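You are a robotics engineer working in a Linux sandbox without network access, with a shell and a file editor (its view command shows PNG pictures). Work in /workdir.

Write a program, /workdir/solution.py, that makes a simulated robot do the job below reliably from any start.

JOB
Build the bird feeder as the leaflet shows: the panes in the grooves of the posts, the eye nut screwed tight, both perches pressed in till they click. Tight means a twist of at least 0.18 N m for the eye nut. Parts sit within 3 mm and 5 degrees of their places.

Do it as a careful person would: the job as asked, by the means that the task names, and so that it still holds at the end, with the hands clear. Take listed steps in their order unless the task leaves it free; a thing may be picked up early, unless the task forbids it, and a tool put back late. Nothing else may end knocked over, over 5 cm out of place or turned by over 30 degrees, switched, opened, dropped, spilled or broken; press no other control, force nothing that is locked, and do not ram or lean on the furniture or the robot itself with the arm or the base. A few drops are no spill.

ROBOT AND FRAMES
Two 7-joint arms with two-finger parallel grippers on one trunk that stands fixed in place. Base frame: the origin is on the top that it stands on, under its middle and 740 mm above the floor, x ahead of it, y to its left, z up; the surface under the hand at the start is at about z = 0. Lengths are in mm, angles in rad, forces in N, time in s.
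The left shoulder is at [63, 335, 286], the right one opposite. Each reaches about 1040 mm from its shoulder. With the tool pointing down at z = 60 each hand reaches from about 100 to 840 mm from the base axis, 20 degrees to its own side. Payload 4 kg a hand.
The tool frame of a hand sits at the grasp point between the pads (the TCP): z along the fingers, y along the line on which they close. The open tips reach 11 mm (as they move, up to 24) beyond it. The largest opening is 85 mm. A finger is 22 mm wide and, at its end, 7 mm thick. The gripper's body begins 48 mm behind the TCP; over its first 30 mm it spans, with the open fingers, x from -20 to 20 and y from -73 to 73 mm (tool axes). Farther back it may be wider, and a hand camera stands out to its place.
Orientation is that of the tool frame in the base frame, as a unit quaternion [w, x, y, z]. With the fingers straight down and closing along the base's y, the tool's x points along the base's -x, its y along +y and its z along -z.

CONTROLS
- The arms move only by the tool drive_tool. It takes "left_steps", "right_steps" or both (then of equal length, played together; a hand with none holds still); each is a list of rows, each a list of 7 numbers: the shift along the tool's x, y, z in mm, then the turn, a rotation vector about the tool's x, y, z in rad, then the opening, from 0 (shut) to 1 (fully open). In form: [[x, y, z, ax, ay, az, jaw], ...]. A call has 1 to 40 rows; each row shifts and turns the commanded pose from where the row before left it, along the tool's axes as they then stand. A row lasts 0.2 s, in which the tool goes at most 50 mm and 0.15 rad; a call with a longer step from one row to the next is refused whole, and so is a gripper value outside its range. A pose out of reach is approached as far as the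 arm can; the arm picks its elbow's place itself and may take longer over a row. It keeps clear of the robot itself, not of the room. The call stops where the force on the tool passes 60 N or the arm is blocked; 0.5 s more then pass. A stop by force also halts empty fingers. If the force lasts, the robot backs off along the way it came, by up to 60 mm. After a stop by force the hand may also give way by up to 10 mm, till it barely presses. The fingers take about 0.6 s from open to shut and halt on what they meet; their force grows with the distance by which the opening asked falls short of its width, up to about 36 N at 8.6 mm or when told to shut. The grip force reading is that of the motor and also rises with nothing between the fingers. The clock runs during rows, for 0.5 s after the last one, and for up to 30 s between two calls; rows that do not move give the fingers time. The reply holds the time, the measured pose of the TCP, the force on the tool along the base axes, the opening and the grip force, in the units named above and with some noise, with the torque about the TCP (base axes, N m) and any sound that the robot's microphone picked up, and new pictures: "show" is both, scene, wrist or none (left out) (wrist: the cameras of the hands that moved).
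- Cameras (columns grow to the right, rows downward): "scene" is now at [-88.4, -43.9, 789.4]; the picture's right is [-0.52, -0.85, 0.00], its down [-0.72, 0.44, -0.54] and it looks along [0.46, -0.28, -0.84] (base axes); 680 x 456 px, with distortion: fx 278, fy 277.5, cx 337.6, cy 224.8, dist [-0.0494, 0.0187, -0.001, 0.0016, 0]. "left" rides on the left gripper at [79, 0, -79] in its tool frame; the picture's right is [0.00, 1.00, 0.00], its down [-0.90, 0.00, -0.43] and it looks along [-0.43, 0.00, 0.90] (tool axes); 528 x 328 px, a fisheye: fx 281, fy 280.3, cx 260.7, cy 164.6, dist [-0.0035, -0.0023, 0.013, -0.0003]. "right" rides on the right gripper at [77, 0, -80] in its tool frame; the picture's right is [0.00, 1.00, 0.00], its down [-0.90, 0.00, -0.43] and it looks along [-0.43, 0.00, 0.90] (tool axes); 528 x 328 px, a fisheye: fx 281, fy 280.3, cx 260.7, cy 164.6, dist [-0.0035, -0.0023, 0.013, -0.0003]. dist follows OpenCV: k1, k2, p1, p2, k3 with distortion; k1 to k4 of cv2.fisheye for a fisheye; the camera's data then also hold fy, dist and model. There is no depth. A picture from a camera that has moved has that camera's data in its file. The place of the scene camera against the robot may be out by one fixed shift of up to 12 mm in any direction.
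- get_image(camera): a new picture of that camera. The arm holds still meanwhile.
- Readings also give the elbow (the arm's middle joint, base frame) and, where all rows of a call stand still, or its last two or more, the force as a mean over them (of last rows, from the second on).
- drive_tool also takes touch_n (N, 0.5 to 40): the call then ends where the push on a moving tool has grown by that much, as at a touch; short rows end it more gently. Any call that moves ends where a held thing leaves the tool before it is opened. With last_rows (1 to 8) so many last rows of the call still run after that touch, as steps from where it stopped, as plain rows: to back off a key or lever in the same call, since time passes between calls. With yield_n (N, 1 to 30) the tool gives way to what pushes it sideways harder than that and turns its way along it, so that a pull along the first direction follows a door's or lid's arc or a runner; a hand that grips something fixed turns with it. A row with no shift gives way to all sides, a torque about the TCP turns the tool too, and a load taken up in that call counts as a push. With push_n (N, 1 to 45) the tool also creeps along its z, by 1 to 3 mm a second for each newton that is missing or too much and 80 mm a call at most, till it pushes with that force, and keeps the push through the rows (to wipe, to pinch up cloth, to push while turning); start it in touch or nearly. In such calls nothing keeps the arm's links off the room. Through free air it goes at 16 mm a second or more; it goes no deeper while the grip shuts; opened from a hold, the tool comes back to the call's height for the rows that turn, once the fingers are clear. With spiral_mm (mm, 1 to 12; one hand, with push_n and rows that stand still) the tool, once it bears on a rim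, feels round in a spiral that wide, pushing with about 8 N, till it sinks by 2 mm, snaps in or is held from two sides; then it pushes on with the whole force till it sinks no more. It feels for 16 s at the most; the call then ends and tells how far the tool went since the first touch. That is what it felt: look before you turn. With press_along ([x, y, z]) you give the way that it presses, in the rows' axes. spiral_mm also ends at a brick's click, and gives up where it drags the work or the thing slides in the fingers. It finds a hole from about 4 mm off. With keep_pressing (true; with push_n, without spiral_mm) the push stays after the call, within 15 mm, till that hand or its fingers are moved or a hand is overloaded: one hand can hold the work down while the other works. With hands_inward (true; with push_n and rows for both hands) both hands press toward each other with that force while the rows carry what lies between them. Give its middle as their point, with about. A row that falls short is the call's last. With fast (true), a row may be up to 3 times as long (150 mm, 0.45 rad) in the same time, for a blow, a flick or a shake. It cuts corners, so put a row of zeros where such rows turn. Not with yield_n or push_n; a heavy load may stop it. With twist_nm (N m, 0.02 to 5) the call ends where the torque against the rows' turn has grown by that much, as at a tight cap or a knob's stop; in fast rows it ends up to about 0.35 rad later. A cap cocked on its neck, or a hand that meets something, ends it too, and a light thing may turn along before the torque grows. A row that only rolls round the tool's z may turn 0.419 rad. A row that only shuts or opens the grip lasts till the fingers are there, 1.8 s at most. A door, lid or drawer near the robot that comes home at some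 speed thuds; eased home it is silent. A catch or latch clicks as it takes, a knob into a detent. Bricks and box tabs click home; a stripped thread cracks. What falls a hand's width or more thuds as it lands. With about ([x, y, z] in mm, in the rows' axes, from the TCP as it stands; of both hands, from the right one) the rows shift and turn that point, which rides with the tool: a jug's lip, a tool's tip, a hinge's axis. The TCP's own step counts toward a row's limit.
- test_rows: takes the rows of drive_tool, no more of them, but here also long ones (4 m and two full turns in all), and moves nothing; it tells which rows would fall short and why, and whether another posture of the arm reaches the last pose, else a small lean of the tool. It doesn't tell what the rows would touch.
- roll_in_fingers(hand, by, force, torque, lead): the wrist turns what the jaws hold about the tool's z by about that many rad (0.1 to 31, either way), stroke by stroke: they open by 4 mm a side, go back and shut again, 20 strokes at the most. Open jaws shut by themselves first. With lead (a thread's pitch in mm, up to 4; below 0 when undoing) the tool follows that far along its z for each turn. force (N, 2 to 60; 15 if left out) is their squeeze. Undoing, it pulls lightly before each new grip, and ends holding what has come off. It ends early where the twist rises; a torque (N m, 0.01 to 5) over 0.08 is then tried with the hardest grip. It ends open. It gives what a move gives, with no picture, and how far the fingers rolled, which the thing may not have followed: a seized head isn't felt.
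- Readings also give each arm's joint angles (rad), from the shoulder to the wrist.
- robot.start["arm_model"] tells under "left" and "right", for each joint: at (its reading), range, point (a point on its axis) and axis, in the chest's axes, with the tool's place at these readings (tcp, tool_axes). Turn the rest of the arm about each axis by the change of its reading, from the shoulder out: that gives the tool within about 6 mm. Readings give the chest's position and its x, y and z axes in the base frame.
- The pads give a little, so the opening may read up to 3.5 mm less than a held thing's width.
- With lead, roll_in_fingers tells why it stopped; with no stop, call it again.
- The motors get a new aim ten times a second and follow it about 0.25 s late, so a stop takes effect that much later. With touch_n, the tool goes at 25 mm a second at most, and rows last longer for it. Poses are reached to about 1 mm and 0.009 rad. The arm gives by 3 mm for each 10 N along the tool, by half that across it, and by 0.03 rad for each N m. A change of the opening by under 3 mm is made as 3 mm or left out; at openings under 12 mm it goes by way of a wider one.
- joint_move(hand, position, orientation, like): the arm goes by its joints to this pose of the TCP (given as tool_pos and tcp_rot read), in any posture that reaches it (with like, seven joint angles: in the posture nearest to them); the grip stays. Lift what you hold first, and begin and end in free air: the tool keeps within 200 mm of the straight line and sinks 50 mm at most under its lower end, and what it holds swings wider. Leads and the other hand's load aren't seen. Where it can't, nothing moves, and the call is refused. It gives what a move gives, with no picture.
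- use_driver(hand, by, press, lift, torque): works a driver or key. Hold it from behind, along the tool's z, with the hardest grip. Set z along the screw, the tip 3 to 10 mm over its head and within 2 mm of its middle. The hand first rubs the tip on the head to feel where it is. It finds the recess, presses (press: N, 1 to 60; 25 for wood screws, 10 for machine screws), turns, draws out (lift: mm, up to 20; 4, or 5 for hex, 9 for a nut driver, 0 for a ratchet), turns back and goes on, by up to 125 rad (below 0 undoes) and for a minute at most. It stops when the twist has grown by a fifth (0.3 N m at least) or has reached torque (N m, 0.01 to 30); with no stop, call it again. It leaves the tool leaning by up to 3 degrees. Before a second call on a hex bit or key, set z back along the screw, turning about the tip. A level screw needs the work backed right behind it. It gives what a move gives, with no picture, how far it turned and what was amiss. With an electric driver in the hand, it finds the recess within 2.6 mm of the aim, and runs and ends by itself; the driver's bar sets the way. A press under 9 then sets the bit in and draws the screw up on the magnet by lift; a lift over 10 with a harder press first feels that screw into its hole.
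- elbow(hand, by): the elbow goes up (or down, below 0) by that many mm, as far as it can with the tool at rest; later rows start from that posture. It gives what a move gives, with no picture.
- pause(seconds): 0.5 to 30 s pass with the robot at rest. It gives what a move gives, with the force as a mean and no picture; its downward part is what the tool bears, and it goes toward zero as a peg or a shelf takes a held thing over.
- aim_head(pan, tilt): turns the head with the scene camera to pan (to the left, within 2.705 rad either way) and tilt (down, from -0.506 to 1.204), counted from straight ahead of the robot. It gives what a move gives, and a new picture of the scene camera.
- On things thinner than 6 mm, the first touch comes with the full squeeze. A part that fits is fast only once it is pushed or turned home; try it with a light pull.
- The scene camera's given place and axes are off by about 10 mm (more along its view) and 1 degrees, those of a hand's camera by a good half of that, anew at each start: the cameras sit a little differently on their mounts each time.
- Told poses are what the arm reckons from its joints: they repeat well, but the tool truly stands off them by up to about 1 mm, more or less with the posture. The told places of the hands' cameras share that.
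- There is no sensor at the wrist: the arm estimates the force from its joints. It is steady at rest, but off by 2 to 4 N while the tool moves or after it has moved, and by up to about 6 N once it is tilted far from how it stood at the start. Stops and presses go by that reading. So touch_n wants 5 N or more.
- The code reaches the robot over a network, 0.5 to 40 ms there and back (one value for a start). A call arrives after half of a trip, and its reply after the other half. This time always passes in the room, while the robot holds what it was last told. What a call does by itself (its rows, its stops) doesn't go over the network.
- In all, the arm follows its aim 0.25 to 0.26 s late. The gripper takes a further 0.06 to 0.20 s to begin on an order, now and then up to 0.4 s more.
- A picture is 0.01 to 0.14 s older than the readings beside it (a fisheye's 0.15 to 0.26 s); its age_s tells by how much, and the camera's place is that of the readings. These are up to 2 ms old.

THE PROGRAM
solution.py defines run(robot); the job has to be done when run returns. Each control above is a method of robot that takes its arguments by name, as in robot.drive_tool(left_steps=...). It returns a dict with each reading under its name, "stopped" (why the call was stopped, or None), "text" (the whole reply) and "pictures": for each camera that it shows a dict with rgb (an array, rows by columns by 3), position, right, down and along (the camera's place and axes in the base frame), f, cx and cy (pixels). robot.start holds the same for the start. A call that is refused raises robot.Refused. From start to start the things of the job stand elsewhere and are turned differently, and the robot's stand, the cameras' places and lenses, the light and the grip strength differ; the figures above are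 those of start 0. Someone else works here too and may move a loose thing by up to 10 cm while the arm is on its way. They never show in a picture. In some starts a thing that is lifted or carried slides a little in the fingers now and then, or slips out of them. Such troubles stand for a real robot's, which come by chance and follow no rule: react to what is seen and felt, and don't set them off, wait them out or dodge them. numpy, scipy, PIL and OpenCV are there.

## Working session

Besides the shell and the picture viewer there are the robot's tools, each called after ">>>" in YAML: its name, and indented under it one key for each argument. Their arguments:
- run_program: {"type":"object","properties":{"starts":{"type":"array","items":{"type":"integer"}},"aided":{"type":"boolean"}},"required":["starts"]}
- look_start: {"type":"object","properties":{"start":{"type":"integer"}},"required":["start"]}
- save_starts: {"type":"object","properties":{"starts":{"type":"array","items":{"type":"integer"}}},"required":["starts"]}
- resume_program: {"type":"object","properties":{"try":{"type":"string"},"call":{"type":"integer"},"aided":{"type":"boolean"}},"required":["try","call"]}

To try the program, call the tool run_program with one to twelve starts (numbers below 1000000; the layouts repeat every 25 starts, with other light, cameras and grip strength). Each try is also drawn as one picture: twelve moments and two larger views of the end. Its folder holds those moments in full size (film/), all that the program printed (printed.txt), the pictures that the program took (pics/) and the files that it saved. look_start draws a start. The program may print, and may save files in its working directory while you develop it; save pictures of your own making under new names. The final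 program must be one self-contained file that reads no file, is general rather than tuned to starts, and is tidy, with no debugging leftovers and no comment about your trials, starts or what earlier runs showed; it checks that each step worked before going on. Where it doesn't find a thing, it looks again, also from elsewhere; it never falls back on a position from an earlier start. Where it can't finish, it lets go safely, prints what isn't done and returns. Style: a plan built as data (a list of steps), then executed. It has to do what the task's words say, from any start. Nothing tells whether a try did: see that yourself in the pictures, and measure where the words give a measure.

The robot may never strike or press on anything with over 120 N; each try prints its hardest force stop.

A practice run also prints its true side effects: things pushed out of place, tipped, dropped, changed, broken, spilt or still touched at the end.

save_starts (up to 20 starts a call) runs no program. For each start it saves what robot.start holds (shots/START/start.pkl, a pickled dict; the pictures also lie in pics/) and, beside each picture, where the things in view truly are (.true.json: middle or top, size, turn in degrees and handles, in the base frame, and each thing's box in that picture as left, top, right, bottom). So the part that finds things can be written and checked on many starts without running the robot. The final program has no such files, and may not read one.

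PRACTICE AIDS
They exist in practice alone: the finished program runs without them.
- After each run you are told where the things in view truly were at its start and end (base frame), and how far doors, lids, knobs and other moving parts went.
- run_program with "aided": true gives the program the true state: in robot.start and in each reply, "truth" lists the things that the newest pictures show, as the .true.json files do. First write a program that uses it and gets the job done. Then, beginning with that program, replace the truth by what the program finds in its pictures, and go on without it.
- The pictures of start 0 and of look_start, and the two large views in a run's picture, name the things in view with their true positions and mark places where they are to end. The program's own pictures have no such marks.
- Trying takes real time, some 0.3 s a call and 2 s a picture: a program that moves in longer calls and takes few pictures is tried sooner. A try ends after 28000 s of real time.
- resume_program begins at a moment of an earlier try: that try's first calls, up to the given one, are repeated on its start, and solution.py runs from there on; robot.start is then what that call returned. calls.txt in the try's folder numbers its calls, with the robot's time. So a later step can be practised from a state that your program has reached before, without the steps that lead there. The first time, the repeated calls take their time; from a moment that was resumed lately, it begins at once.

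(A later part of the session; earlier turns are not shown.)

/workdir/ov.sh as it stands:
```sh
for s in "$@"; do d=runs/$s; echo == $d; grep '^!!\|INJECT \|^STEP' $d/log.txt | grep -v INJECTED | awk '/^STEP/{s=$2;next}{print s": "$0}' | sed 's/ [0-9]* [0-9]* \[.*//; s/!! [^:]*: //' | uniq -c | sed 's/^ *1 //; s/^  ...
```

```bash
cd /workdir; cp -r src old/src_ctx14a; cat src/80_plan.py src/70_steps.py src/50_bench.py
```

```text
# ---------------------------------------------------------------- the plan

PLAN = [
    ("move the left hand aside", Bench.park),
    ("find the floor", calibrate),
    ("find the other parts", find_parts),
    ("learn where the left hand's camera sits", calibrate_left),
    ("bring the floor within easy reach", draw_in),
    ("set the seed cone over the rod", install, CONES, 1),
    *((f"set post {count} in its socket", install, POSTS, count) for count in (1, 2, 3, 4)),
    *((f"slide pane {count} into its grooves", install, PANES, count) for count in (1, 2, 3, 4)),
    ("set the roof on", install, ROOFS, 1),
    ("start the eye nut on the rod", install, NUTS, 1),
    ("screw the eye nut tight", tighten),
    ("lay perch 1 in its notches", install, PERCHES, 1),
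    ("press perch 1 in", click_in, 1),
    ("lay perch 2 in its notches", install, PERCHES, 2),
    ("press perch 2 in", click_in, 2),
]
PATIENCE = 14       # with the troubles of one step


def carry_out(bench, title, action, *arguments):
    patience = PATIENCE
    while patience > 0:
        try:
            action(bench, *arguments)
            return True
        except Trouble as trouble:
            print(f"{title}: {trouble}")
            patience -= trouble.weight
            if isinstance(trouble, Dropped) and bench.load:
                bench.things()
                bench.load.lost, bench.load, bench.arm.opening = True, None, bench.grip.opening
    return False


def run(robot):
    bench = Bench(robot)
    undone = list(PLAN)
    while undone and carry_out(bench, *undone[0]):
        undone.pop(0)
    carry_out(bench, "set down what the hand holds", empty_hand)
    carry_out(bench, "take the hands away", withdraw)
    print("Not done: " + "; ".join(title for title, *_ in undone) if undone else "The bird feeder is built.")


# ---------------------------------------------------------------- the steps

def draw_in(bench):
    """If the far notches or the space over the rod are hardly in reach, eases the floor nearer and squares it, by its rod."""
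    find_parts(bench, FLOORS)
    floor = nearest_turn(FLOORS, bench.floor.pose, UPRIGHT)
    strain = max(bench.left.strain(floor @ hold((NOTCH_AT, 15, NOTCH_FLOOR + 40), 90, -55, 40)),
                 bench.right.strain(floor @ hold((0, 0, ROD_TOP + 190), 180)))
    goal = shift(np.clip(MIDDLE[0] - floor[0, 3], -35, 0)) @ floor @ turn("z", np.clip(-heading(floor[:3, 0]), 0, 18))
    note("strain", strain, floor, goal)
    if strain < 0.94 or any(FLOOR.gap(shape, inv(goal) @ pose, 3.0) < 3 for shape, pose in bench.things(bench.floor)):
        return
    arm, grip = bench.use(bench.right), Grip(hold((0, 0, ROD_TOP - 8), 180), 2 * ROD_RADIUS, 30)
    bench.set_fingers(grip.opening)
    bench.travel(backed_off(floor @ grip.pose))
    sight(bench, bench.floor)
    tool = nearest_turn(FLOORS, bench.floor.pose, floor) @ grip.pose
    bench.floor.lost = True
    try:
        arm.move(tool, step=8.0)
        arm.grip(0)
        if holds(arm, grip):
            arm.move(raised(tool, 4), raised(goal @ grip.pose, 4), goal @ grip.pose, step=3.0)
    finally:
        arm.grip(grip.opening)
        arm.move(backed_off(arm.aim), step=12.0)
    find_parts(bench, FLOORS)
    if apart(FLOORS, goal, bench.floor.pose) > 20:
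        raise Trouble("the floor has not come along")


def straighten(bench):
    """Pushes leaning posts upright with the side of the shut fingers."""
    arm = bench.use(bench.right)
    for _ in range(3):
        pushes = [(post, axis, lean) for post in bench.built(POSTS)
                  for axis, lean in enumerate(lean_of(post)) if abs(lean) > 1.4]
        for post, axis, lean in pushes:
            way = -np.sign(lean) * bench.floor.pose[:3, axis]
            top = apply(bench.floor.pose @ nearest_seat(post), (0, 0, POST_LENGTH + fingertip(0) - 9))
            aside = bench.floor.pose[:3, 1 - axis] * lean_of(post)[1 - axis]
            ends = [upright(top + aside - way * (POST_HALF + 10.7), heading(way) + yaw) for yaw in (0, 180)]
            end = min(ends, key=arm.strain)
            start = shift(*(-way * (abs(lean) + 5))) @ end
            if min(bench.room(tool, 0, bench.fixtures(post), 2.0) for tool in (start, end)) > 1:
                bench.set_fingers(0)
                bench.travel(start)
                note("push", axis, lean, arm.move(end, step=1.5, touch_n=10), arm.force)
                arm.move(start, raised(start, 20), step=10.0)
        if not pushes:
            return
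        gauge_posts(bench, sight_from_above(bench, bench.floor.middle))


def install(bench, kind, count):
    """Sees to it that so many parts of a kind are in their seats."""
    for _ in range(7):
        if bench.load and bench.floor.lost and not bench.load.kind.slender:
            put_back(bench)
        find_parts(bench, kind, RACKS if kind.slender else BOARDS)
        if bench.unchecked:
            inspect(bench)
        for part in bench.loose(kind):
            if part is not bench.load and not part.lost and is_seated(bench, part):
                part.seat = inv(bench.floor.pose) @ part.pose
        if len(bench.built(kind)) >= count:
            return
        if bench.load is None:
            if kind in (PANES, ROOFS):
                straighten(bench)
            take(bench, kind)
        place(bench)
    raise Trouble(f"the {kind.name} is not in yet")


def turn_nut(bench, nut):
    """Screws the nut down in half turns and, once it drags, in small steps. Returns the twist that it took last,
    which is what the reading falls by as the fingers open."""
    arm, grip, axis = bench.arm, NUTS.grips[0], bench.floor.pose[:2, 3]
    yaw, drags, twists = STROKE_END + (heading(nut.pose[:3, 0]) - STROKE_END) % 180, False, [0.0]
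    bench.set_fingers(grip.opening)
    bench.travel(upright((*axis, EYE_LEVEL + 30), yaw))
    while twists[-1] < 1.8 * TIGHT and min(twists[-3:]) < 1.25 * TIGHT:
        yaw += 180 * (yaw < STROKE_END + (-20 if drags else 10))
        tool = upright((*axis, EYE_LEVEL), yaw)
        arm.move(tool, step=6.0)
        arm.move(tool)
        arm.grip(0)
        if not holds(arm, grip) or len(twists) > 45:
            raise Trouble("the eye nut does not get tight")
        stopped = screw(arm, 11, 19) if drags else screw(arm, yaw - STROKE_END, 13, twist_nm=0.25)
        held, yaw = arm.moment[2], arm.posture(arm.pose)[6]
        note("stroke", bool(stopped), yaw, held, arm.pose[:3, 3] - tool[:3, 3], arm.force, arm.gap)
        bench.put(nut, shift(*axis, ROOF_TOP + 1) @ turn("z", yaw))
        arm.grip(grip.opening)
        twists.append(held - arm.moment[2])
        note("twist", twists[-1])
        drags = bool(stopped) or twists[-1] > 0.07
    return twists[-1]


def tighten(bench):
    install(bench, NUTS, 1)
    arm = bench.use(bench.right)
    nut = bench.unchecked = bench.built(NUTS)[0]
    try:
        twist_taken = turn_nut(bench, nut)
    finally:
        arm.grip(NUTS.grips[0].opening)
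        arm.move(raised(arm.aim, 35), step=12.0)
    inspect(bench)
    if nut.seat[2, 3] > ROOF_TOP + 2.5:
        raise Trouble("the eye nut binds before it is down")
    print(f"The eye nut took a twist of {twist_taken:.2f} N m.")


def fingertips_on(bench, perch):
    """Picks a hand, and a pose in which its shut fingertips bear on a perch near its middle."""
    obstacles, best = bench.fixtures(perch), (-np.inf, None)
    for _ in map(bench.use, (bench.left, bench.right)):
        for roll, spin, lean, x in itertools.product((0, 15, -15, 30, -30), spins(2), (0, 30, -30, 42, -42, 55, -55),
                                                     (0, 15, -15, 30, -30)):
            tips = hold((x, 0, PERCH_RADIUS), lean=lean, reach=reach_for(0, 0, lean))
            tool, toll = bench.floor.pose @ nearest_seat(perch) @ spin @ turn("x", roll) @ tips, 0.15 * abs(roll)
            merit = suitability(bench, tool, Grip(tips, 0, 0), obstacles, 10.0, best[0] + toll) - toll
            best = (merit, tool) if merit > best[0] else best
        note("press", bench.arm.side, *best)
        if best[1] is not None:
            return best[1]
    raise Trouble("the fingertips do not get at the perch")


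def click_in(bench, count):
    """Presses the perch that lies loose in its notches, harder and harder till it snaps."""
    install(bench, PERCHES, count)
    for perch in bench.built(PERCHES):
        if not perch.fast and not bench.snapped:
            tool, arm = fingertips_on(bench, perch), bench.arm
            bench.set_fingers(0)
            bench.travel(raised(tool, 10))
            bench.unchecked = perch
            arm.move(raised(tool, -5), step=1.5, touch_n=6)
            note("touch", (arm.pose - tool)[:3, 3], arm.force)
            at_rest = arm.force
            for force in (15, 25, 35, 45):
                if not bench.snapped and arm.error(tool) < 5:
                    drift = (arm.pose - tool)[:3, 3] - 0.3 * (arm.force - at_rest)
                    arm.move(shift(*-drift[:2]) @ arm.aim)
                    arm.press(force)
                    note("pressed", force, (arm.pose - tool)[:3, 3], arm.force)
            arm.lift(12)
            if not bench.snapped:
                raise Trouble("the perch did not click")
        perch.fast = True
    if bench.unchecked:
        inspect(bench)


def withdraw(bench):
    for arm in (bench.other(bench.arm), bench.arm):
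        bench.use(arm)
        bench.park()


def empty_hand(bench):
    """Puts the load back or, failing that, down on whatever is under it."""
    arm = bench.arm
    if bench.load:
        try:
            put_back(bench)
        except Trouble:
            arm.move(raised(arm.aim, -arm.aim[2, 3]), step=5.0, touch_n=6)
            arm.grip(bench.grip.opening)
            bench.load = None


# ---------------------------------------------------------------- what stands where, and ways between it

LEFT, MIDDLE, RIGHT, BEHIND = (535.0, 60.0, 0.0), (525.0, -220.0, 0.0), (525.0, -500.0, 0.0), (350.0, -260.0, 0.0)
LAY_BYS = {"left": (550.0, 315.0, 0.0), "right": (570.0, -738.0, 0.0)}
HUBS = [upright((500, y, z), yaw) for z in (300, 380) for y in (-220, -450, 0) for yaw in (180, 90, 270)]
CLEAR_HEIGHT, SWING_HEIGHT, GOOD_ROOM, HOVER = 240.0, 310.0, 6.0, 15.0
STROKE_END = 90.0               # the hand's yaw after each half turn of the nut
EYE_LEVEL = 239.5               # the hand's height for turning it
TIGHT = 0.18


@dataclass(eq=False)
class Part:
    kind: Kind
    pose: np.ndarray
    lost: bool = True           # then its pose only tells where to look first
    seat: np.ndarray = None     # its pose in the floor's frame, once it is built in
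    home: np.ndarray = None     # where it was found first
    fast: bool = False          # clicked in, or not to be moved again
    sure: float = 0.0           # how surely it was seen last
    misses: tuple = ()          # poses in which the fingers did not get hold of it

    @property
    def middle(self):
        return apply(self.pose, (self.kind.shape.low + self.kind.shape.high) / 2)


@dataclass(eq=False)
class Target:
    """Where a part is to go: a pose in the frame of the floor or of a board or, with no base, on the table."""
    base: Part
    place: np.ndarray
    entry: float                # how far above that the part begins to engage
    short: float = 0.0          # how far above it the fingers have to let go
    toll: float = 0.0           # how much less it is liked than others

    @property
    def pose(self):
        return self.base.pose @ self.place if self.base else self.place


def backed_off(tool, by=45.0):
    return tool @ shift(z=-by)


class Bench:
    def __init__(self, robot):
        self.sounds = []                # since a part was last taken up
        self.left, self.right = Arm(robot, "left", self.sounds), Arm(robot, "right", self.sounds)
        self.arm = self.right           # the one that works
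        self.vain = 0                   # searches that found nothing, in a row
        kit = [(FLOORS, 1, MIDDLE), (RACKS, 1, RIGHT), (POSTS, 4, RIGHT), (PANES, 4, RIGHT), (ROOFS, 1, LEFT),
               (CONES, 1, LEFT), (NUTS, 1, LEFT), (BOARDS, 1, LEFT), (PERCHES, 2, LEFT)]
        self.parts = [Part(kind, shift(*spot)) for kind, count, spot in kit for _ in range(count)]
        self.floor, self.rack, self.board = (self.loose(kind)[0] for kind in (FLOORS, RACKS, BOARDS))
        self.leaflet = Part(LEAFLETS, shift(*BEHIND), lost=False)
        self.load = self.grip = self.in_hand = self.target = self.unchecked = None

    def loose(self, kind):
        return [part for part in self.parts if part.kind is kind and part.seat is None]

    def built(self, kind=None):
        return [part for part in self.parts if kind in (None, part.kind) and part.seat is not None]

    def put(self, part, pose):
        """Notes where a part is; what is built in goes with the floor."""
        part.pose, part.lost = pose, False
        if part.seat is not None:
            part.seat = inv(self.floor.pose) @ pose
        for each in self.built():
            each.pose = self.floor.pose @ each.seat

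    def things(self, *without):
        """The shapes and poses of all that is known, but for some parts."""
        if self.load is not None:
            self.load.pose = self.arm.pose @ self.in_hand
        return [(part.kind.shape, part.pose) for part in [*self.parts, self.leaflet]
                if not part.lost and part not in without] + [(FURNITURE, np.eye(4))]

    @property
    def snapped(self):
        return any("snap" in sound for sound in self.sounds)

    def other(self, arm):
        return self.left if arm is self.right else self.right

    def laden(self, arm):
        return arm is self.arm and self.load is not None

    def fixtures(self, *without):
        """As things, with the floor where it was last while it is lost."""
        return self.things(*without) + [(FLOOR, self.floor.pose)] * self.floor.lost

    def obstacles(self, arm):
        other = self.other(arm)
        return self.fixtures(self.load if arm is self.arm else None) + [(hand(other.gap), other.pose)]

    def room(self, tool, gap, obstacles, within, laden=False):
        """The least distance from the hand, and from its load if asked, to the table and the obstacles."""
        for shape, pose in [(hand(gap), tool)] + ([(self.load.kind.shape, tool @ self.in_hand)] if laden else []):
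            within = min(within, (shape.skin @ pose[2, :3]).min() + pose[2, 3])
            back = inv(pose)
            for other, where in obstacles:
                if within > -1:
                    within = shape.gap(other, back @ where, within)
        return within

    def passage(self, arm, tool, obstacles, within):
        """The room that a hand has on its way: with its load, or with its fingers both as they are and as they will be."""
        if not self.laden(arm) and abs(arm.opening - arm.gap) > 2:
            within = self.room(tool, arm.opening, obstacles, within)
        return self.room(tool, arm.gap, obstacles, within, self.laden(arm))

    def fits(self, tool):
        """Whether the working hand has ample room at a pose, within the reach of its arm."""
        return self.arm.strain(tool) < 0.94 and self.passage(self.arm, tool, self.fixtures(self.load), 13.0) > 12

    def route(self, arm, goal, margin):
        """A clear way to a pose: up, across and down; if need be with a step aside at its ends, or through a hub."""
        obstacles = self.obstacles(arm)
        limit = max(1.0 if margin > 10 else 1.08, arm.strain(arm.aim))
        limit = limit if arm is self.arm else 1.4       # the way to the lookout needs a straight wrist
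        lowest = (CLEAR_HEIGHT + self.hang() * self.laden(arm)) * self.floor.lost

        def room(pose):
            return self.passage(arm, pose, obstacles, margin)

        def clear(a, b, least):
            poses = arm.between(a, b, 15.0, 6.0)
            poses = poses[2::4] + poses[::4] + poses[1::2]
            return all(arm.strain(pose) <= limit for pose in poses) and all(room(pose) >= least for pose in poses)

        def exits(end, asides):
            """Ways from a pose to the open air: the length of each, and its corners."""
            least = min(room(end) - 2, margin / 2)
            outward = turn("z", heading((end - self.floor.pose)[:3, 3]))
            for aside in [0 * UP] + [-45 * end[:3, 2], -90 * end[:3, 2], *apply(outward, circle(70, 0, 10))] * asides:
                corners = [end] + [shift(*aside) @ end] * bool(aside.any())
                for by in range(0, 330, 30):
                    pose = raised(corners[-1], by)
                    if not clear(raised(pose, -30) if by else end, pose, least):
                        break
                    if pose[2, 3] >= lowest and room(pose) >= 0.8 * margin:
                        yield by + 2 * np.linalg.norm(aside), corners + [pose] * (by > 0)

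        if room(goal) < -0.5:
            return None
        for asides in (False, True):
            ends = list(exits(arm.aim, asides)), list(exits(goal, asides))
            for (_, out), (_, back) in sorted(itertools.product(*ends), key=lambda pair: pair[0][0] + pair[1][0])[:300]:
                if clear(out[-1], back[-1], 0.75 * margin):
                    return out[1:] + back[::-1]
        for hub in HUBS:
            out, back = (next((way for _, way in ways if clear(way[-1], hub, 0.75 * margin)), None) for ways in ends)
            if out and back:
                return out[1:] + [hub] + back[::-1]
        return None

    def drive(self, arm, route):
        """Follows a route. Where that brings the upper arm low, the elbow is lifted again and again, as it sags."""
        if route is None:
            raise Trouble(f"no clear way for the {arm.side} hand")
        poses = arm.path(route, 30.0 if self.laden(arm) else 45.0)
        low = min(heading(arm.links(pose)[0][::2]) for pose in route) < 36
        for stretch in np.array_split(poses, 1 + low * len(poses) // 14):
            if low:
                arm.lift_elbow()
            if arm.follow(list(stretch)):
                self.floor.lost = True
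                arm.lift_elbow()
                raise Blocked(f"the {arm.side} hand met something on its way")
        arm.settle(route[-1])
        if arm.error(route[-1]) > 5:
            if arm is self.arm:
                self.rise(SWING_HEIGHT)
            if arm.pose[2, 3] > SWING_HEIGHT - 10 + self.hang() * self.laden(arm):
                arm.unwind()
            raise Trouble(f"the {arm.side} hand did not get where it was sent")

    def travel(self, goal):
        """Takes the working hand to a pose. The other one gets out of the way, unless it watches and is not in it."""
        apart_from_it = self.watching and hand(self.arm.gap).gap(hand(self.left.gap), inv(goal) @ self.left.pose) > 14
        route = apart_from_it and goal[1, 3] < self.floor.pose[1, 3] + 120 and self.route(self.arm, goal, 14.0)
        if not route:
            self.park()
        self.drive(self.arm, route or self.route(self.arm, goal, 14.0) or self.route(self.arm, goal, 6.0))

    def set_fingers(self, opening):
        """Brings the empty fingers to an opening; higher up if they might meet something where they are."""
        arm, obstacles, before = self.arm, self.obstacles(self.arm), self.arm.opening
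        rooms = [self.room(arm.aim, gap, obstacles, GOOD_ROOM) for gap in np.linspace(arm.gap, opening, 9)]
        if min(rooms) < rooms[0] - 1:
            self.rise(CLEAR_HEIGHT + 30)
        arm.opening = opening
        if abs(arm.gap - opening) > 2:
            arm.grip(opening)
        if arm.gap > opening + 2.5:
            arm.grip(before)
            self.floor.lost = True
            raise Trouble("something is between the fingers")

    def hang(self):
        """How far the load hangs under the fingertips."""
        if self.load is None:
            return 0.0
        return max(self.arm.pose[2, 3] - 24 - apply(self.arm.pose @ self.in_hand, self.load.kind.shape.skin)[:, 2].min(), 0)

    def rise(self, height=CLEAR_HEIGHT):
        """Goes straight up till the hand and its load clear the top of the rod, as far as that is free."""
        arm, obstacles = self.arm, self.obstacles(self.arm)
        if arm.gap < arm.opening - 3:
            arm.grip(arm.opening)
        least = min(self.room(arm.aim, arm.gap, obstacles, 8.0) - 2, 3.0)
        goal = arm.aim
        while goal[2, 3] < height + self.hang() and arm.strain(raised(goal, 10)) < 0.98 \
                and self.room(raised(goal, 10), arm.gap, obstacles, 8.0) >= least:
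            goal = raised(goal, 10)
        if goal is not arm.aim:
            arm.move(goal, step=25.0)

    def park(self):
        idle = self.other(self.arm)
        if idle.error(idle.parked) > 20:
            self.drive(idle, self.route(idle, idle.parked, 14.0) or self.route(idle, idle.parked, 6.0))

    def use(self, arm):
        """Makes an arm the working one. The left one leaves its lookout first."""
        if arm is self.left and arm is not self.arm:
            self.park()
        self.arm = arm
        return arm

    @property
    def lookout(self):
        """Where the left hand's camera sees the feeder from the side."""
        return looking(self.floor.pose[:3, 3] + (0, 0, 120), 330, -52, 74)

    @property
    def watching(self):
        return self.arm is self.right and self.left.error(self.lookout) < 25

    def watch(self):
        """Sends the left hand to its lookout, if there is room for it."""
        if self.arm is self.right and not self.watching:
            if self.room(self.lookout, self.left.gap, self.obstacles(self.left), 25.0) == 25:
                route = self.route(self.left, self.lookout, 20.0)
                if route:
                    self.drive(self.left, route)
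```

```bash
cd /workdir; cat src/60_handling.py | head -330
```

```text
# ---------------------------------------------------------------- taking a part and setting it in

NEARLY = np.array([0.45, 0.45, 0.45, 9.0])      # by so much the axes and the place of like poses differ
SHUT = Grip(UPRIGHT, 0, 0)


def suitability(bench, tool, grip, obstacles, rise, at_least):
    """The room that a grip has at a pose and on its way there, less a toll for an awkward posture."""
    tool = backed_off(tool, 2.0 * grip.feel)
    strain = max(bench.arm.strain(raised(tool, by)) for by in (0, rise, rise + 100))
    strain = max(strain, bench.arm.strain(backed_off(tool)) - 0.045)
    toll = 8 * max(strain - 0.6, 0) + 0.02 * angle_between(tool[:3, 2], -UP)
    way = [(tool, grip.opening), (tool, grip.width), (backed_off(tool, 20), grip.opening), (backed_off(tool), grip.opening)]
    room = GOOD_ROOM if strain < 0.95 else 0.0
    for pose, gap in way + [(raised(tool, share * rise), grip.width) for share in (0.3, 0.6, 1)]:
        if room > max(at_least + toll, 0.5):
            room = bench.room(pose, gap, obstacles, room)
    return room - toll if room > max(at_least + toll, 0.5) else -np.inf


def best_turn(bench, part, pose, grip, rise, at_least, turns=()):
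    """Among the turns of a part that make no difference, the one that suits a grip best: its merit and pose."""
    obstacles, best = bench.fixtures(part), (at_least, None)
    for each in sorted((pose @ spin for spin in turns or part.kind.turns), key=lambda each: (each @ grip.pose)[2, 2]):
        tool = each @ grip.pose
        toll = 2.0 * sum(np.allclose(miss, tool, atol=NEARLY) for miss in part.misses)
        if tool[2, 2] < 0.1 and toll < 4:
            merit = suitability(bench, tool, grip, obstacles, rise, best[0] + toll) - toll
            best = (merit, each) if merit > best[0] else best
    return best


def best_target(bench, part, grip, targets, at_least=-np.inf):
    """The target that suits a grip best, with its merit."""
    best = (at_least, None)
    for target in targets:
        is_seat = target.base is bench.floor
        for short in np.arange(0, part.kind.slides * is_seat + 1, 6):
            toll, rise = 0.05 * short + target.toll, target.entry + HOVER - short
            if GOOD_ROOM - toll > best[0] < 0.5 * GOOD_ROOM:
                merit, pose = best_turn(bench, part, raised(target.pose, short), grip, rise, best[0] + toll,
                                        part.kind.seat_turns * is_seat)
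                if pose is not None:
                    place = target.place @ inv(raised(target.pose, short)) @ pose
                    best = (merit - toll, replace(target, place=place, short=short))
    return best


def unblocked(bench, part, targets):
    """The targets that no other loose part is in the way of."""
    others = [other for other in bench.parts if other.kind.grips and other.seat is None and other is not part and not other.lost]
    return [target for target in targets
            if all(part.kind.shape.gap(other.kind.shape, inv(raised(target.pose, share * target.entry)) @ other.pose, 1.0) > 0.5
                   for other in others for share in (0, 0.5, 1))]


def seats(bench, part):
    return unblocked(bench, part, free_seats(bench, part.kind))


def homes(bench, part):
    """Places like the one that a part came from, where it can be stood to be taken afresh."""
    kind = part.kind
    if kind.slender:
        places = [place @ spin for place in holders(bench, kind, part) for spin in spins(4 if kind is POSTS else 1)]
        targets = [Target(bench.rack, place, RACK_TOP - place[2, 3]) for place in places]
    else:
        place = shift(-40, 0, BOARD_TOP) if kind is NUTS else inv(bench.board.pose) @ part.home     # the nut came on a peg
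        targets = [Target(bench.board, place @ spin, 0.0) for spin in spins({NUTS: 8, ROOFS: 4}.get(kind, 1))]
    return unblocked(bench, part, targets)


def laid(kind, up, spot, bearing):
    """The pose of a part on a spot, with one of its directions up and its head along a bearing."""
    pose = swing(up, UP)
    pose = turn("z", bearing - heading(pose[:3, 0 if kind is PERCHES else 2])) @ pose
    points = apply(pose, kind.shape.skin)
    return shift(*np.subtract(spot, (*points[:, :2].mean(0), points[:, 2].min()))) @ pose


def leads_on(bench, part, pose, goals):
    """Whether a hand could take a part from a pose to one of some goals."""
    trial, supposed = copy(bench), replace(part, pose=pose, misses=())
    trial.parts, trial.load = [supposed if each is part else each for each in bench.parts], None
    for targets, side in itertools.product(goals, part.kind.hands):
        trial.arm = getattr(bench, side)
        if choose_grip(trial, supposed, targets(trial, supposed), enough=0.0):
            return True
    return False


def lay_bys(bench, part, righted=True):
    """Poses on a free end of the table from which a part can be taken on. It is righted, at least so far that it
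    topples into the way in which it lies best, or it is only turned about."""
    kind, spot, up, targets = part.kind, LAY_BYS[bench.arm.side], part.pose[2, :3], []
    rest = max(((lie @ spin)[2, :3] for lie in kind.lies[:1 if righted else None] for spin in spins(24 if kind is CONES else 4)),
               key=lambda way: way @ up)
    slants = sorted({min(share * (kind.topples if righted else 50), angle_between(rest, up)) for share in (0, 0.5, 1)})
    stands = rest[2] > 0.9 and kind is not PERCHES
    for aside in (0, 40, -40, 80, -80, 130, -130, 180)[:8 if stands else 5]:
        bearing = heading(bench.arm.shoulder - spot) + aside
        pose = laid(kind, rest, spot, bearing)
        if stands or leads_on(bench, part, pose, (homes, seats) if righted else (homes, lay_bys)):
            targets += [Target(None, laid(kind, apply(swing(rest, up, slant), rest), spot, bearing), 0.0, toll=0.02 * slant)
                        for slant in slants]
    there = [target for target in targets if part is not bench.load and apart(kind, target.pose, part.pose) < 12]
    return unblocked(bench, part, sorted((target for target in targets if target not in there), key=lambda target: target.toll))


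def turnabouts(bench, part):
    return lay_bys(bench, part, righted=False)


def grips_across(nut):
    """Grips on the two outermost points of the nut as it lies, from all round, where the pads cover both."""
    rims = [circle(NUT_RADIUS, z, 32) for z in (0, NUT_BASE)] + [apply(EYE, circle(EYE_ACROSS / 2, 0, 32))]
    points, ground = apply(nut.pose, np.vstack(rims)), apply(nut.pose, NUT.skin)[:, 2].min()
    for lean, yaw in itertools.product((0, 30, -30, 45, -45, 60, -60), range(0, 360, 10)):
        way = turn("z", yaw)[:3, 1]
        low, high = sorted(points[np.argsort(points @ way)[[0, -1]]], key=lambda point: point[2])
        width = abs((high - low) @ way)
        tool = hold(low + way * ((high - low) @ way) / 2, yaw, lean) @ by_corner(width, min(low[2] - ground, 5), -lean)
        aside, _, ahead = apply(inv(tool), high)
        if abs(aside) < 10 and ahead < fingertip(width) - 1 and np.linalg.norm(high - low) < 1.08 * width:
            yield Grip(inv(nut.pose) @ tool, width, width + 9, feel=low[2] - ground < 5)


def choose_grip(bench, part, targets, enough=0.5 * GOOD_ROOM):
    """A grip that takes a part and sets it in one of the targets: the grip, the turn of the part that it is meant
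    for, and the target."""
    kind, best = part.kind, (-np.inf, None)
    to_seat = any(target.base is bench.floor for target in targets)
    grips = kind.grips if to_seat else [*kind.grips, *kind.spare_grips, *(grips_across(part) if kind is NUTS else ())]
    for grip in grips * bool(targets):
        here, pose = best_turn(bench, part, part.pose, grip, 30.0, best[0] + 0.1)
        if pose is not None:
            there, target = best_target(bench, part, grip, targets, best[0] + 0.1)
            best = (min(here, there), (grip, pose, target)) if target else best
        if best[0] > enough:
            break
    note("grip", enough, bench.arm.side, best[0], *(best[1] and (grips.index(best[1][0]), best[1][1] @ best[1][0].pose, best[1][2].pose @ best[1][0].pose, best[1][2].short) or ()))
    return best[1]


def look_closely(bench, part, above):
    """Mends the pose of a part from where the hand sets out to grip it or, if that view is flat or poor, from over it.

    A surprise is checked from all round, and a part that has only shown from there is taken as it did.
    A pane in its slot goes by the rack.
    """
    arm, slot, planned = bench.arm, slot_of(bench, part), part.pose
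    if slot is not None:
        bench.travel(above)
        sight(bench, bench.rack)
        part.pose = nearest_turn(PANES, bench.rack.pose @ slot, planned)
        return
    tools = []
    for aside in (0, 60, -60, 120, -120):
        over = (looking(part.middle, far, arm.posture(above)[6] + aside, pitch) for pitch in (20, 35) for far in (190, 240, 290))
        tools += itertools.islice(filter(bench.fits, over), len(tools) < 2)
    steep = unit(part.middle - (above @ CAMERA)[:3, 3])[2] < -0.55
    for tool in [above] + tools if steep else tools + [above]:
        if tool is above or bench.route(arm, tool, 14.0):
            bench.travel(tool)
            views = [arm.picture()]
            if confirm(bench, part, views, ((3, 0.5, 1), [planned])):
                break
    else:
        part.lost = not part.misses or part.sure < PLAIN
        if part.lost:
            raise Trouble(f"the {part.kind.name} is not where it was seen")
    if apart(part.kind, planned, part.pose) > 3.5:
        confirm(bench, part, views + views_round(bench, part.middle, 190), ((2, 1, 1), [planned, part.pose]))


def holds(arm, grip):
    return abs(arm.gap - grip.width) < min(2.5, grip.width / 2)


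def let_go(bench):
    arm, part = bench.arm, bench.load
    bench.load, part.fast = None, part.kind is PERCHES and bench.snapped
    arm.grip(bench.grip.opening)
    arm.move(backed_off(arm.aim, 35), step=12.0)


def lift_from_feeder(bench):
    """Lifts the load a little. If the feeder comes along, both are set down again."""
    arm, part, floor, low, seen = bench.arm, bench.load, bench.floor, bench.arm.pose, []
    for height in (0, 14):
        arm.lift(height)
        kind, others = as_built(bench, floor)
        seen.append(fit(kind.shape, levelled(floor.pose), [arm.picture()], FLAT, others))
    (before, plain), (after, still) = seen
    note("lifted", plain, still, apart(FLOORS, before, after))
    if plain > FAINT and (still < min(0.7 * plain, SURE) or apart(FLOORS, before, after) > 8):
        arm.move(low, step=2.0, touch_n=15)
        let_go(bench)
        part.lost, floor.lost, part.fast = True, True, part.kind is PERCHES
        raise Trouble("the feeder comes along with what is lifted")


def grasp(bench, part, grip, target):
    arm, tool = bench.arm, part.pose @ grip.pose
    if arm.error(backed_off(tool)) > 10:
        bench.travel(backed_off(tool))
    arm.opening = grip.opening
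    bench.sounds.clear()
    stopped = arm.move(backed_off(tool, 35), backed_off(tool, 14), step=15.0)
    stopped = stopped or arm.move(backed_off(tool, -3.0 * grip.feel), step=1.5 if grip.feel else 4.0, touch_n=6)
    if stopped and grip.feel:
        arm.move(raised(arm.aim, 1.2))
    elif not stopped and not grip.feel:
        arm.settle(tool)
    if arm.error(tool) < 6:
        arm.grip(0)
    note("gripped", arm.gap, untwist(inv(tool) @ arm.pose)[:3])
    if not holds(arm, grip):
        arm.grip(grip.opening)
        arm.move(backed_off(arm.aim), step=10.0)
        part.lost = True
        raise Trouble(f"the fingers missed the {part.kind.name}")
    between_pads = untwist(inv(arm.pose) @ tool) * (1, 0, 1, 0, 1, 0)
    bench.load, bench.grip, bench.in_hand, bench.target = part, grip, twist(between_pads) @ inv(grip.pose), target
    if part.kind is POSTS:      # it turns till a face lies on each pad
        bench.in_hand = bench.in_hand @ turn("z", wrap(heading(bench.in_hand[1]), 90))
    lifted = raised(arm.aim, 30)
    if at_feeder(bench, part):
        lift_from_feeder(bench)
    part.misses = ()
    arm.move(lifted, step=8.0)


def pick(bench, part, goals):
    """Takes a part up for one of its goals, after a close look at it; False if no grip fits."""
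    arm, slot = bench.arm, slot_of(bench, part)
    if slot is not None:
        part.pose = bench.rack.pose @ slot
    for leeway in (5, 5, 8, np.inf):
        choice = choose_grip(bench, part, goals(bench, part))
        if choice is None:
            break
        grip, planned, target = choice
        part.pose, above, wide = planned, backed_off(planned @ grip.pose), max(grip.opening, min(arm.opening, 40))
        bench.set_fingers(wide if bench.room(above, wide, bench.fixtures(), 10.0) == 10 else grip.opening)
        try:
            look_closely(bench, part, above)
            if apart(part.kind, planned, part.pose) < leeway:
                grasp(bench, part, grip, target)
                return True
        except Trouble:
            part.misses += (part.pose @ grip.pose,)
            raise
    return False


def sides_beside(bench, part):
    """The light things that stand close by a part, each with a frame on its side whose x points at the part.

    The leaflet only counts once, and while it stands where it stood.
    """
    floor, leaflet = bench.floor, bench.leaflet
    x, y, _ = apply(inv(floor.pose), part.middle)
    side = turn("z", 90 * np.sign(y)) @ shift(RAIL_OUT) if abs(y) > RAIL_AT else turn("z", 180 * (x < 0)) @ shift(WALL_OUT)
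    movable = not leaflet.fast and apart(LEAFLETS, leaflet.pose, leaflet.home) < 12
    for thing, side in ((leaflet, shift(-14, apply(inv(leaflet.pose), part.middle)[1])), (floor, side)):
        ahead = apply(inv(thing.pose @ side) @ part.pose, part.kind.shape.skin)[:, 0]
        if ahead.mean() > 0 and ahead.min() < 28 and (thing is floor or movable):
            yield thing, thing.pose @ side


def make_room(bench, part):
    """Eases the feeder or the leaflet away from a part, with the shut fingertips; False if there is no way."""
    arm = bench.arm
    for thing, side in sides_beside(bench, part):
        away, others = shift(*-26 * side[:3, 0]), bench.things(thing, *bench.built() * (thing is bench.floor))
        back = inv(away @ thing.pose)
        if any(thing.kind.shape.gap(shape, back @ pose, 0.0) < 0 for shape, pose in others if pose is not part.pose):
            continue
        for along, lean, camera in itertools.product((0, 25, -25, 50, -50, 80, -80), (45, 60, 30, 10), SIDES):
            tool = side @ hold((3, along, 24), 90 + 90 * camera, camera * lean) @ shift(11 * camera, 0, -fingertip(0))
            ends = (tool, bench.things()), (away @ tool, others)
            if all(suitability(bench, end, SHUT, obstacles, 0.0, 0.0) > 0 for end, obstacles in ends):
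                note("shove", away, tool)
                bench.set_fingers(0)
                bench.travel(backed_off(tool, 25))
                bench.put(thing, away @ thing.pose)
                bench.floor.lost, part.lost, thing.fast = True, True, thing is bench.leaflet
                arm.move(tool, away @ tool, step=3.0, touch_n=25)
                note("shoved", (arm.pose - tool)[:3, 3], arm.force)
                arm.move(backed_off(arm.aim), step=10.0)
                return True
    return False


def ways_out(bench, part):
    """Level shifts that take a part past all else: first those to where it can be gripped, then any short ones."""
    def rooms(way):
        back = inv(shift(*way + 2 * UP) @ part.pose)
        return np.array([part.kind.shape.gap(other, back @ where, 0.0) for other, where in bench.fixtures(part)])

    ways, least, others = circle(1, 0, 12) @ bench.floor.pose[:3, :3].T, rooms(0 * UP) - 0.7, []
    ways = sorted(ways, key=lambda way: way @ (bench.floor.middle - part.middle))
    targets = [target for goals in (homes, lay_bys, turnabouts) for target in goals(bench, part)]
    for length in range(10, 151, 10):
        ways = [way for way in ways if all(rooms(length * way) > least) and on_table(part.middle + (length + 60) * way + UP)]
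        for way in ways * (length == 20 or length % 30 == 0):
            if leads_on(bench, part, shift(*length * way) @ part.pose, [lambda *_: targets]):
                yield length * way
            elif length <= 30:
                others.append(length * way)
    yield from others


def bearings_on(part):
    """Poses in which the lowest edge of the shut fingertips bears on a part, the best first."""
    points = apply(part.pose, part.kind.shape.skin)
    for spot, tilt in itertools.product(apply(part.pose, part.kind.handles), (25, 0, 45, 60)):
        top = points[np.linalg.norm((points - spot)[:, :2], axis=1) < 6, 2].max(initial=spot[2])
        for towards, yaw in itertools.product(range(0, 360 if tilt else 1, 30), range(0, 360, 90 if tilt else 30)):
            tool = turn("z", towards) @ turn("y", tilt) @ turn("z", yaw) @ DOWN
            yield shift(*spot[:2], top) @ tool @ shift(*np.sign(tool[2, :2].round(1)) * (11, 7), -fingertip(0))


def drag(bench, part):
    """Drags a part into the open, with the shut fingertips bearing on it; False if there is no way."""
    arm, obstacles = bench.arm, bench.fixtures(part)
    tools = [tool for tool in bearings_on(part) if suitability(bench, tool, SHUT, obstacles, 18.0, 0.0) > 0]
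```

```bash
cd /workdir; cat src/60_handling.py | tail -n +331; sh ov.sh runs/056_start191
```

```text
    for way in ways_out(bench, part) if tools else ():
        for tool in tools:
            if all(suitability(bench, shift(*share * way) @ tool, SHUT, obstacles, 18.0, 0.0) > 0 for share in (1, 0.6, 0.3)):
                note("drag", way, tool)
                bench.set_fingers(0)
                bench.travel(raised(tool, 18))
                part.lost, force = True, float(np.clip(8 + arm.force[2], 4, 14))
                arm.move(raised(tool, -4), step=1.5, touch_n=6)
                arm.press(force)
                note("bears", force, (arm.pose - tool)[:3, 3], arm.force)
                arm.press(force, way)
                note("dragged", (arm.pose - tool)[:3, 3], arm.force)
                arm.lift(20)
                return True
    return False


def take(bench, kind):
    """Takes up a loose part for its seat or, if no grip allows that, for a place from which it can be taken afresh.

    A stray part comes first if it lies at the feeder, and last if it lies among the others. If no grip gets at it,
    room is made beside it, or it is dragged out, for the next try.
    """
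    parts = [part for part in bench.loose(kind) if not (part.fast or part.lost)]
    parts.sort(key=lambda part: np.linalg.norm(part.middle - bench.floor.middle))
    strays = [part for part in parts if all(apart(kind, home.pose, part.pose) > 8 for home in homes(bench, part))]
    for part in sorted(parts, key=lambda part: part in strays and not at_feeder(bench, part)):
        for goals, side in itertools.product([seats] + [homes, lay_bys, turnabouts] * (part in strays), kind.hands):
            bench.use(getattr(bench, side))
            if pick(bench, part, goals):
                return
    for part, free, arm in itertools.product(strays, (make_room, drag), (bench.right, bench.left)):
        bench.use(arm)
        if free(bench, part):
            break
    for part in parts:
        part.lost, part.misses = True, ()
    raise Trouble(f"no grip fits the {kind.name}")


def retarget(bench, *goals):
    """Gives the load the first of some goals that suits the way in which it is held now."""
    grip = replace(bench.grip, pose=inv(bench.in_hand), feel=False)
    targets = (best_target(bench, bench.load, grip, each(bench, bench.load))[1] for each in goals)
    bench.target = next(filter(None, targets), bench.target)


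def gauge_load(bench, views):
    """Finds how the load sits in the fingers: nearly as it did, or slid and swung between the pads."""
    arm, part, shape = bench.arm, bench.load, bench.load.kind.shape
    others, pads = bench.things(part) + [(hand(arm.gap), arm.pose)], arm.pose @ shift(z=15)
    found = [fit(shape, part.pose, views, (0.8, 0.6, 0.8, 0.4, 0.7, 0.4), others, pads)]
    for sunk, swung in itertools.product((0, 9, 18), (0, 11, -11, 22, -22)):
        start = raised(pads, -sunk) @ turn("y", swung) @ inv(pads) @ part.pose
        found.append(fit(shape, start, views, (6, 0.6, 6, 0.4, 6, 0.4), others, pads))
    merits = [support(shape, pose, views, others) - 0.2 * apart(part.kind, pose, part.pose) - (number > 0)
              for number, (pose, _) in enumerate(found)]
    pose, share = found[np.argmax(merits)]
    note("held", part, pose, share, views, merits[0], max(merits[1:]), np.argmax(merits))
    if share >= FAINT:
        slid, bench.in_hand = apart(part.kind, pose, part.pose) > 4, inv(arm.pose) @ pose
        if slid:
            retarget(bench, lambda *_: [bench.target], seats, homes, lay_bys, turnabouts)
    return share >= FAINT


def mouth_of(bench):
    """Where the load should be as it begins to engage: a pane goes by the tops of its two posts."""
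    target = bench.target
    pose = raised(target.pose, target.entry)
    if bench.load.kind is PANES and target.base is bench.floor:
        posts = sorted(bench.built(POSTS), key=lambda post: np.linalg.norm((post.seat - target.place)[:2, 3]))[:2]
        tops = sorted(apply(inv(target.place) @ post.seat, (0, 0, POST_LENGTH)).tolist() for post in posts)
        pose = pose @ shift(*np.mean(tops, axis=0)[:2]) @ turn("z", heading(np.subtract(tops[1], tops[0])))
    return pose


def sight_in(bench):
    """Brings the load just above its target, going by pictures of both. A slender one comes in higher, as it may hang low."""
    arm, part = bench.arm, bench.load
    skin, height = part.kind.shape.skin, HOVER + 10 * part.kind.slender
    for _ in range(5):
        if not holds(arm, bench.grip):
            raise Dropped(f"the {part.kind.name} is no longer between the pads")
        base = bench.target.base
        bench.travel(raised(mouth_of(bench), height) @ inv(bench.in_hand))
        if part.kind.slender and base is bench.floor:
            bench.watch()
        views = sight(bench, base) if base else [arm.picture()]
        if part.kind is PANES and base is bench.floor:
            gauge_posts(bench, views)
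        if gauge_load(bench, views):
            if np.abs(apply(raised(mouth_of(bench), height), skin) - apply(arm.pose @ bench.in_hand, skin)).max() < 3:
                return True
        elif not bench.target.entry:
            return True
    return False


def screw(arm, degrees, force, **options):
    """Turns the hand clockwise, bearing down so that the floor does not turn along."""
    rows, rest = int(degrees / 11.5) + 1, [np.zeros(6)] * 2
    return arm.play(rest + [(0, 0, 0, 0, 0, np.radians(degrees) / rows)] * rows + rest, push_n=force, **options)


def lower(bench, aside):
    """Lowers the load into its target by touch; if it does not get there, lifts it out again and says so."""
    arm, kind, target = bench.arm, bench.load.kind, bench.target
    goal, mouth = (pose @ inv(bench.in_hand) for pose in (target.pose, mouth_of(bench) @ shift(*aside)))

    def height():
        return arm.pose[2, 3] - goal[2, 3]

    arm.move(raised(mouth, 4), step=10.0)
    stopped = arm.move(raised(mouth, -min(7, target.entry - target.short) if target.short else -7), step=1.5, touch_n=6)
    note("entered", bool(stopped), height(), arm.force, aside, untwist(inv(mouth_of(bench)) @ arm.pose @ bench.in_hand)[:3])
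    if not target.entry:
        return True
    if kind is NUTS:
        if stopped and abs(height() - target.entry + 1) < 2.5:
            screw(arm, max(arm.posture(arm.pose)[6] - STROKE_END, 30), 8, twist_nm=0.4)
            target.place = inv(bench.floor.pose) @ arm.pose @ bench.in_hand
            return True
    elif stopped and height() > target.entry - 5 and not any(kind.gropes):
        arm.press(8, spiral_mm=3)
        note("spiral", height(), arm.pose[:3, 3] - goal[:3, 3])
        goal = shift(*(arm.pose - goal)[:2, 3]) @ goal
    if height() < target.entry - 3 and kind is not NUTS:
        if height() > target.short + 12:
            arm.move(raised(goal, target.short + 8 * (not target.short)), step=5.0, touch_n=8)
        if not target.short:
            arm.move(raised(goal, -8), step=1.5, touch_n=6)
        if not target.short and height() > 1.2:
            arm.press(14)
        note("lowered", height(), arm.force)
        if -6 < height() < target.short + {ROOFS: 3, CONES: 120}.get(kind, 8) or kind is PERCHES and bench.snapped:
            return True
        if target.base is bench.floor:
            lift_from_feeder(bench)
    arm.move(shift(*(arm.aim - mouth)[:2, 3]) @ raised(mouth, HOVER), step=12.0)
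    return False


def place(bench):
    """Sets the load in its target. If that fails again and again, it is to be set down and taken afresh."""
    part = bench.load
    for way in ((0, 0), (1, 1), (-1, -1), (-1, 1), (1, -1))[:5 if any(part.kind.gropes) else 3]:
        if sight_in(bench) and lower(bench, np.multiply(way, part.kind.gropes)):
            part.pose, part.lost = bench.target.pose, bench.target.base is None
            if bench.target.base is bench.floor:
                part.seat, bench.unchecked = bench.target.place, part
            return let_go(bench)
    retarget(bench, *[homes] * (bench.target.base is bench.floor), lay_bys, turnabouts)
    raise Trouble(f"the {part.kind.name} does not go in")


def put_back(bench):
    retarget(bench, homes, lay_bys, turnabouts)
    place(bench)


def is_seated(bench, part):
    """Whether a part is as near to a seat as it has to be, with some to spare while it can still be mended."""
    offs = [untwist(inv(nearest_turn(part.kind, bench.floor.pose @ seat, part.pose)) @ part.pose) for seat in part.kind.seats]
    return any(np.all(np.abs(off) < spread(part.kind.play) * (1.7 if part.fast else 1)) for off in offs)


def inspect(bench):
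    """Checks that the part set in last is in its seat; if not, it counts as lost."""
    part = bench.unchecked
    bench.use(bench.right)
    views = sight_from_above(bench, part.middle if part.kind is PERCHES else bench.floor.middle)
    slacks = (0.7, 1.5) if part.kind.slender else (0.4, 2.0) if part.kind is NUTS else (2.0,)
    trials = [((across, 1.5, 0.5), [part.pose]) for across in slacks]
    seen = confirm(bench, part, views, *trials, enough=FAINT)
    note("inspected", seen, untwist(inv(nearest_turn(part.kind, nearest_seat(part), part.seat)) @ part.seat) * (1, 1, 1, 57, 57, 57))
    bench.unchecked = None
    if not seen or not is_seated(bench, part):
        part.seat, part.lost = None, True
        raise Trouble(f"the {part.kind.name} does not seem to sit as it should")
    if part.kind is PANES:
        bench.put(part, bench.floor.pose @ nearest_seat(part))
    if part.kind.slender:
        gauge_posts(bench, views)
== runs/runs/056_start191
grep: runs/runs/056_start191/log.txt: No such file or directory
```

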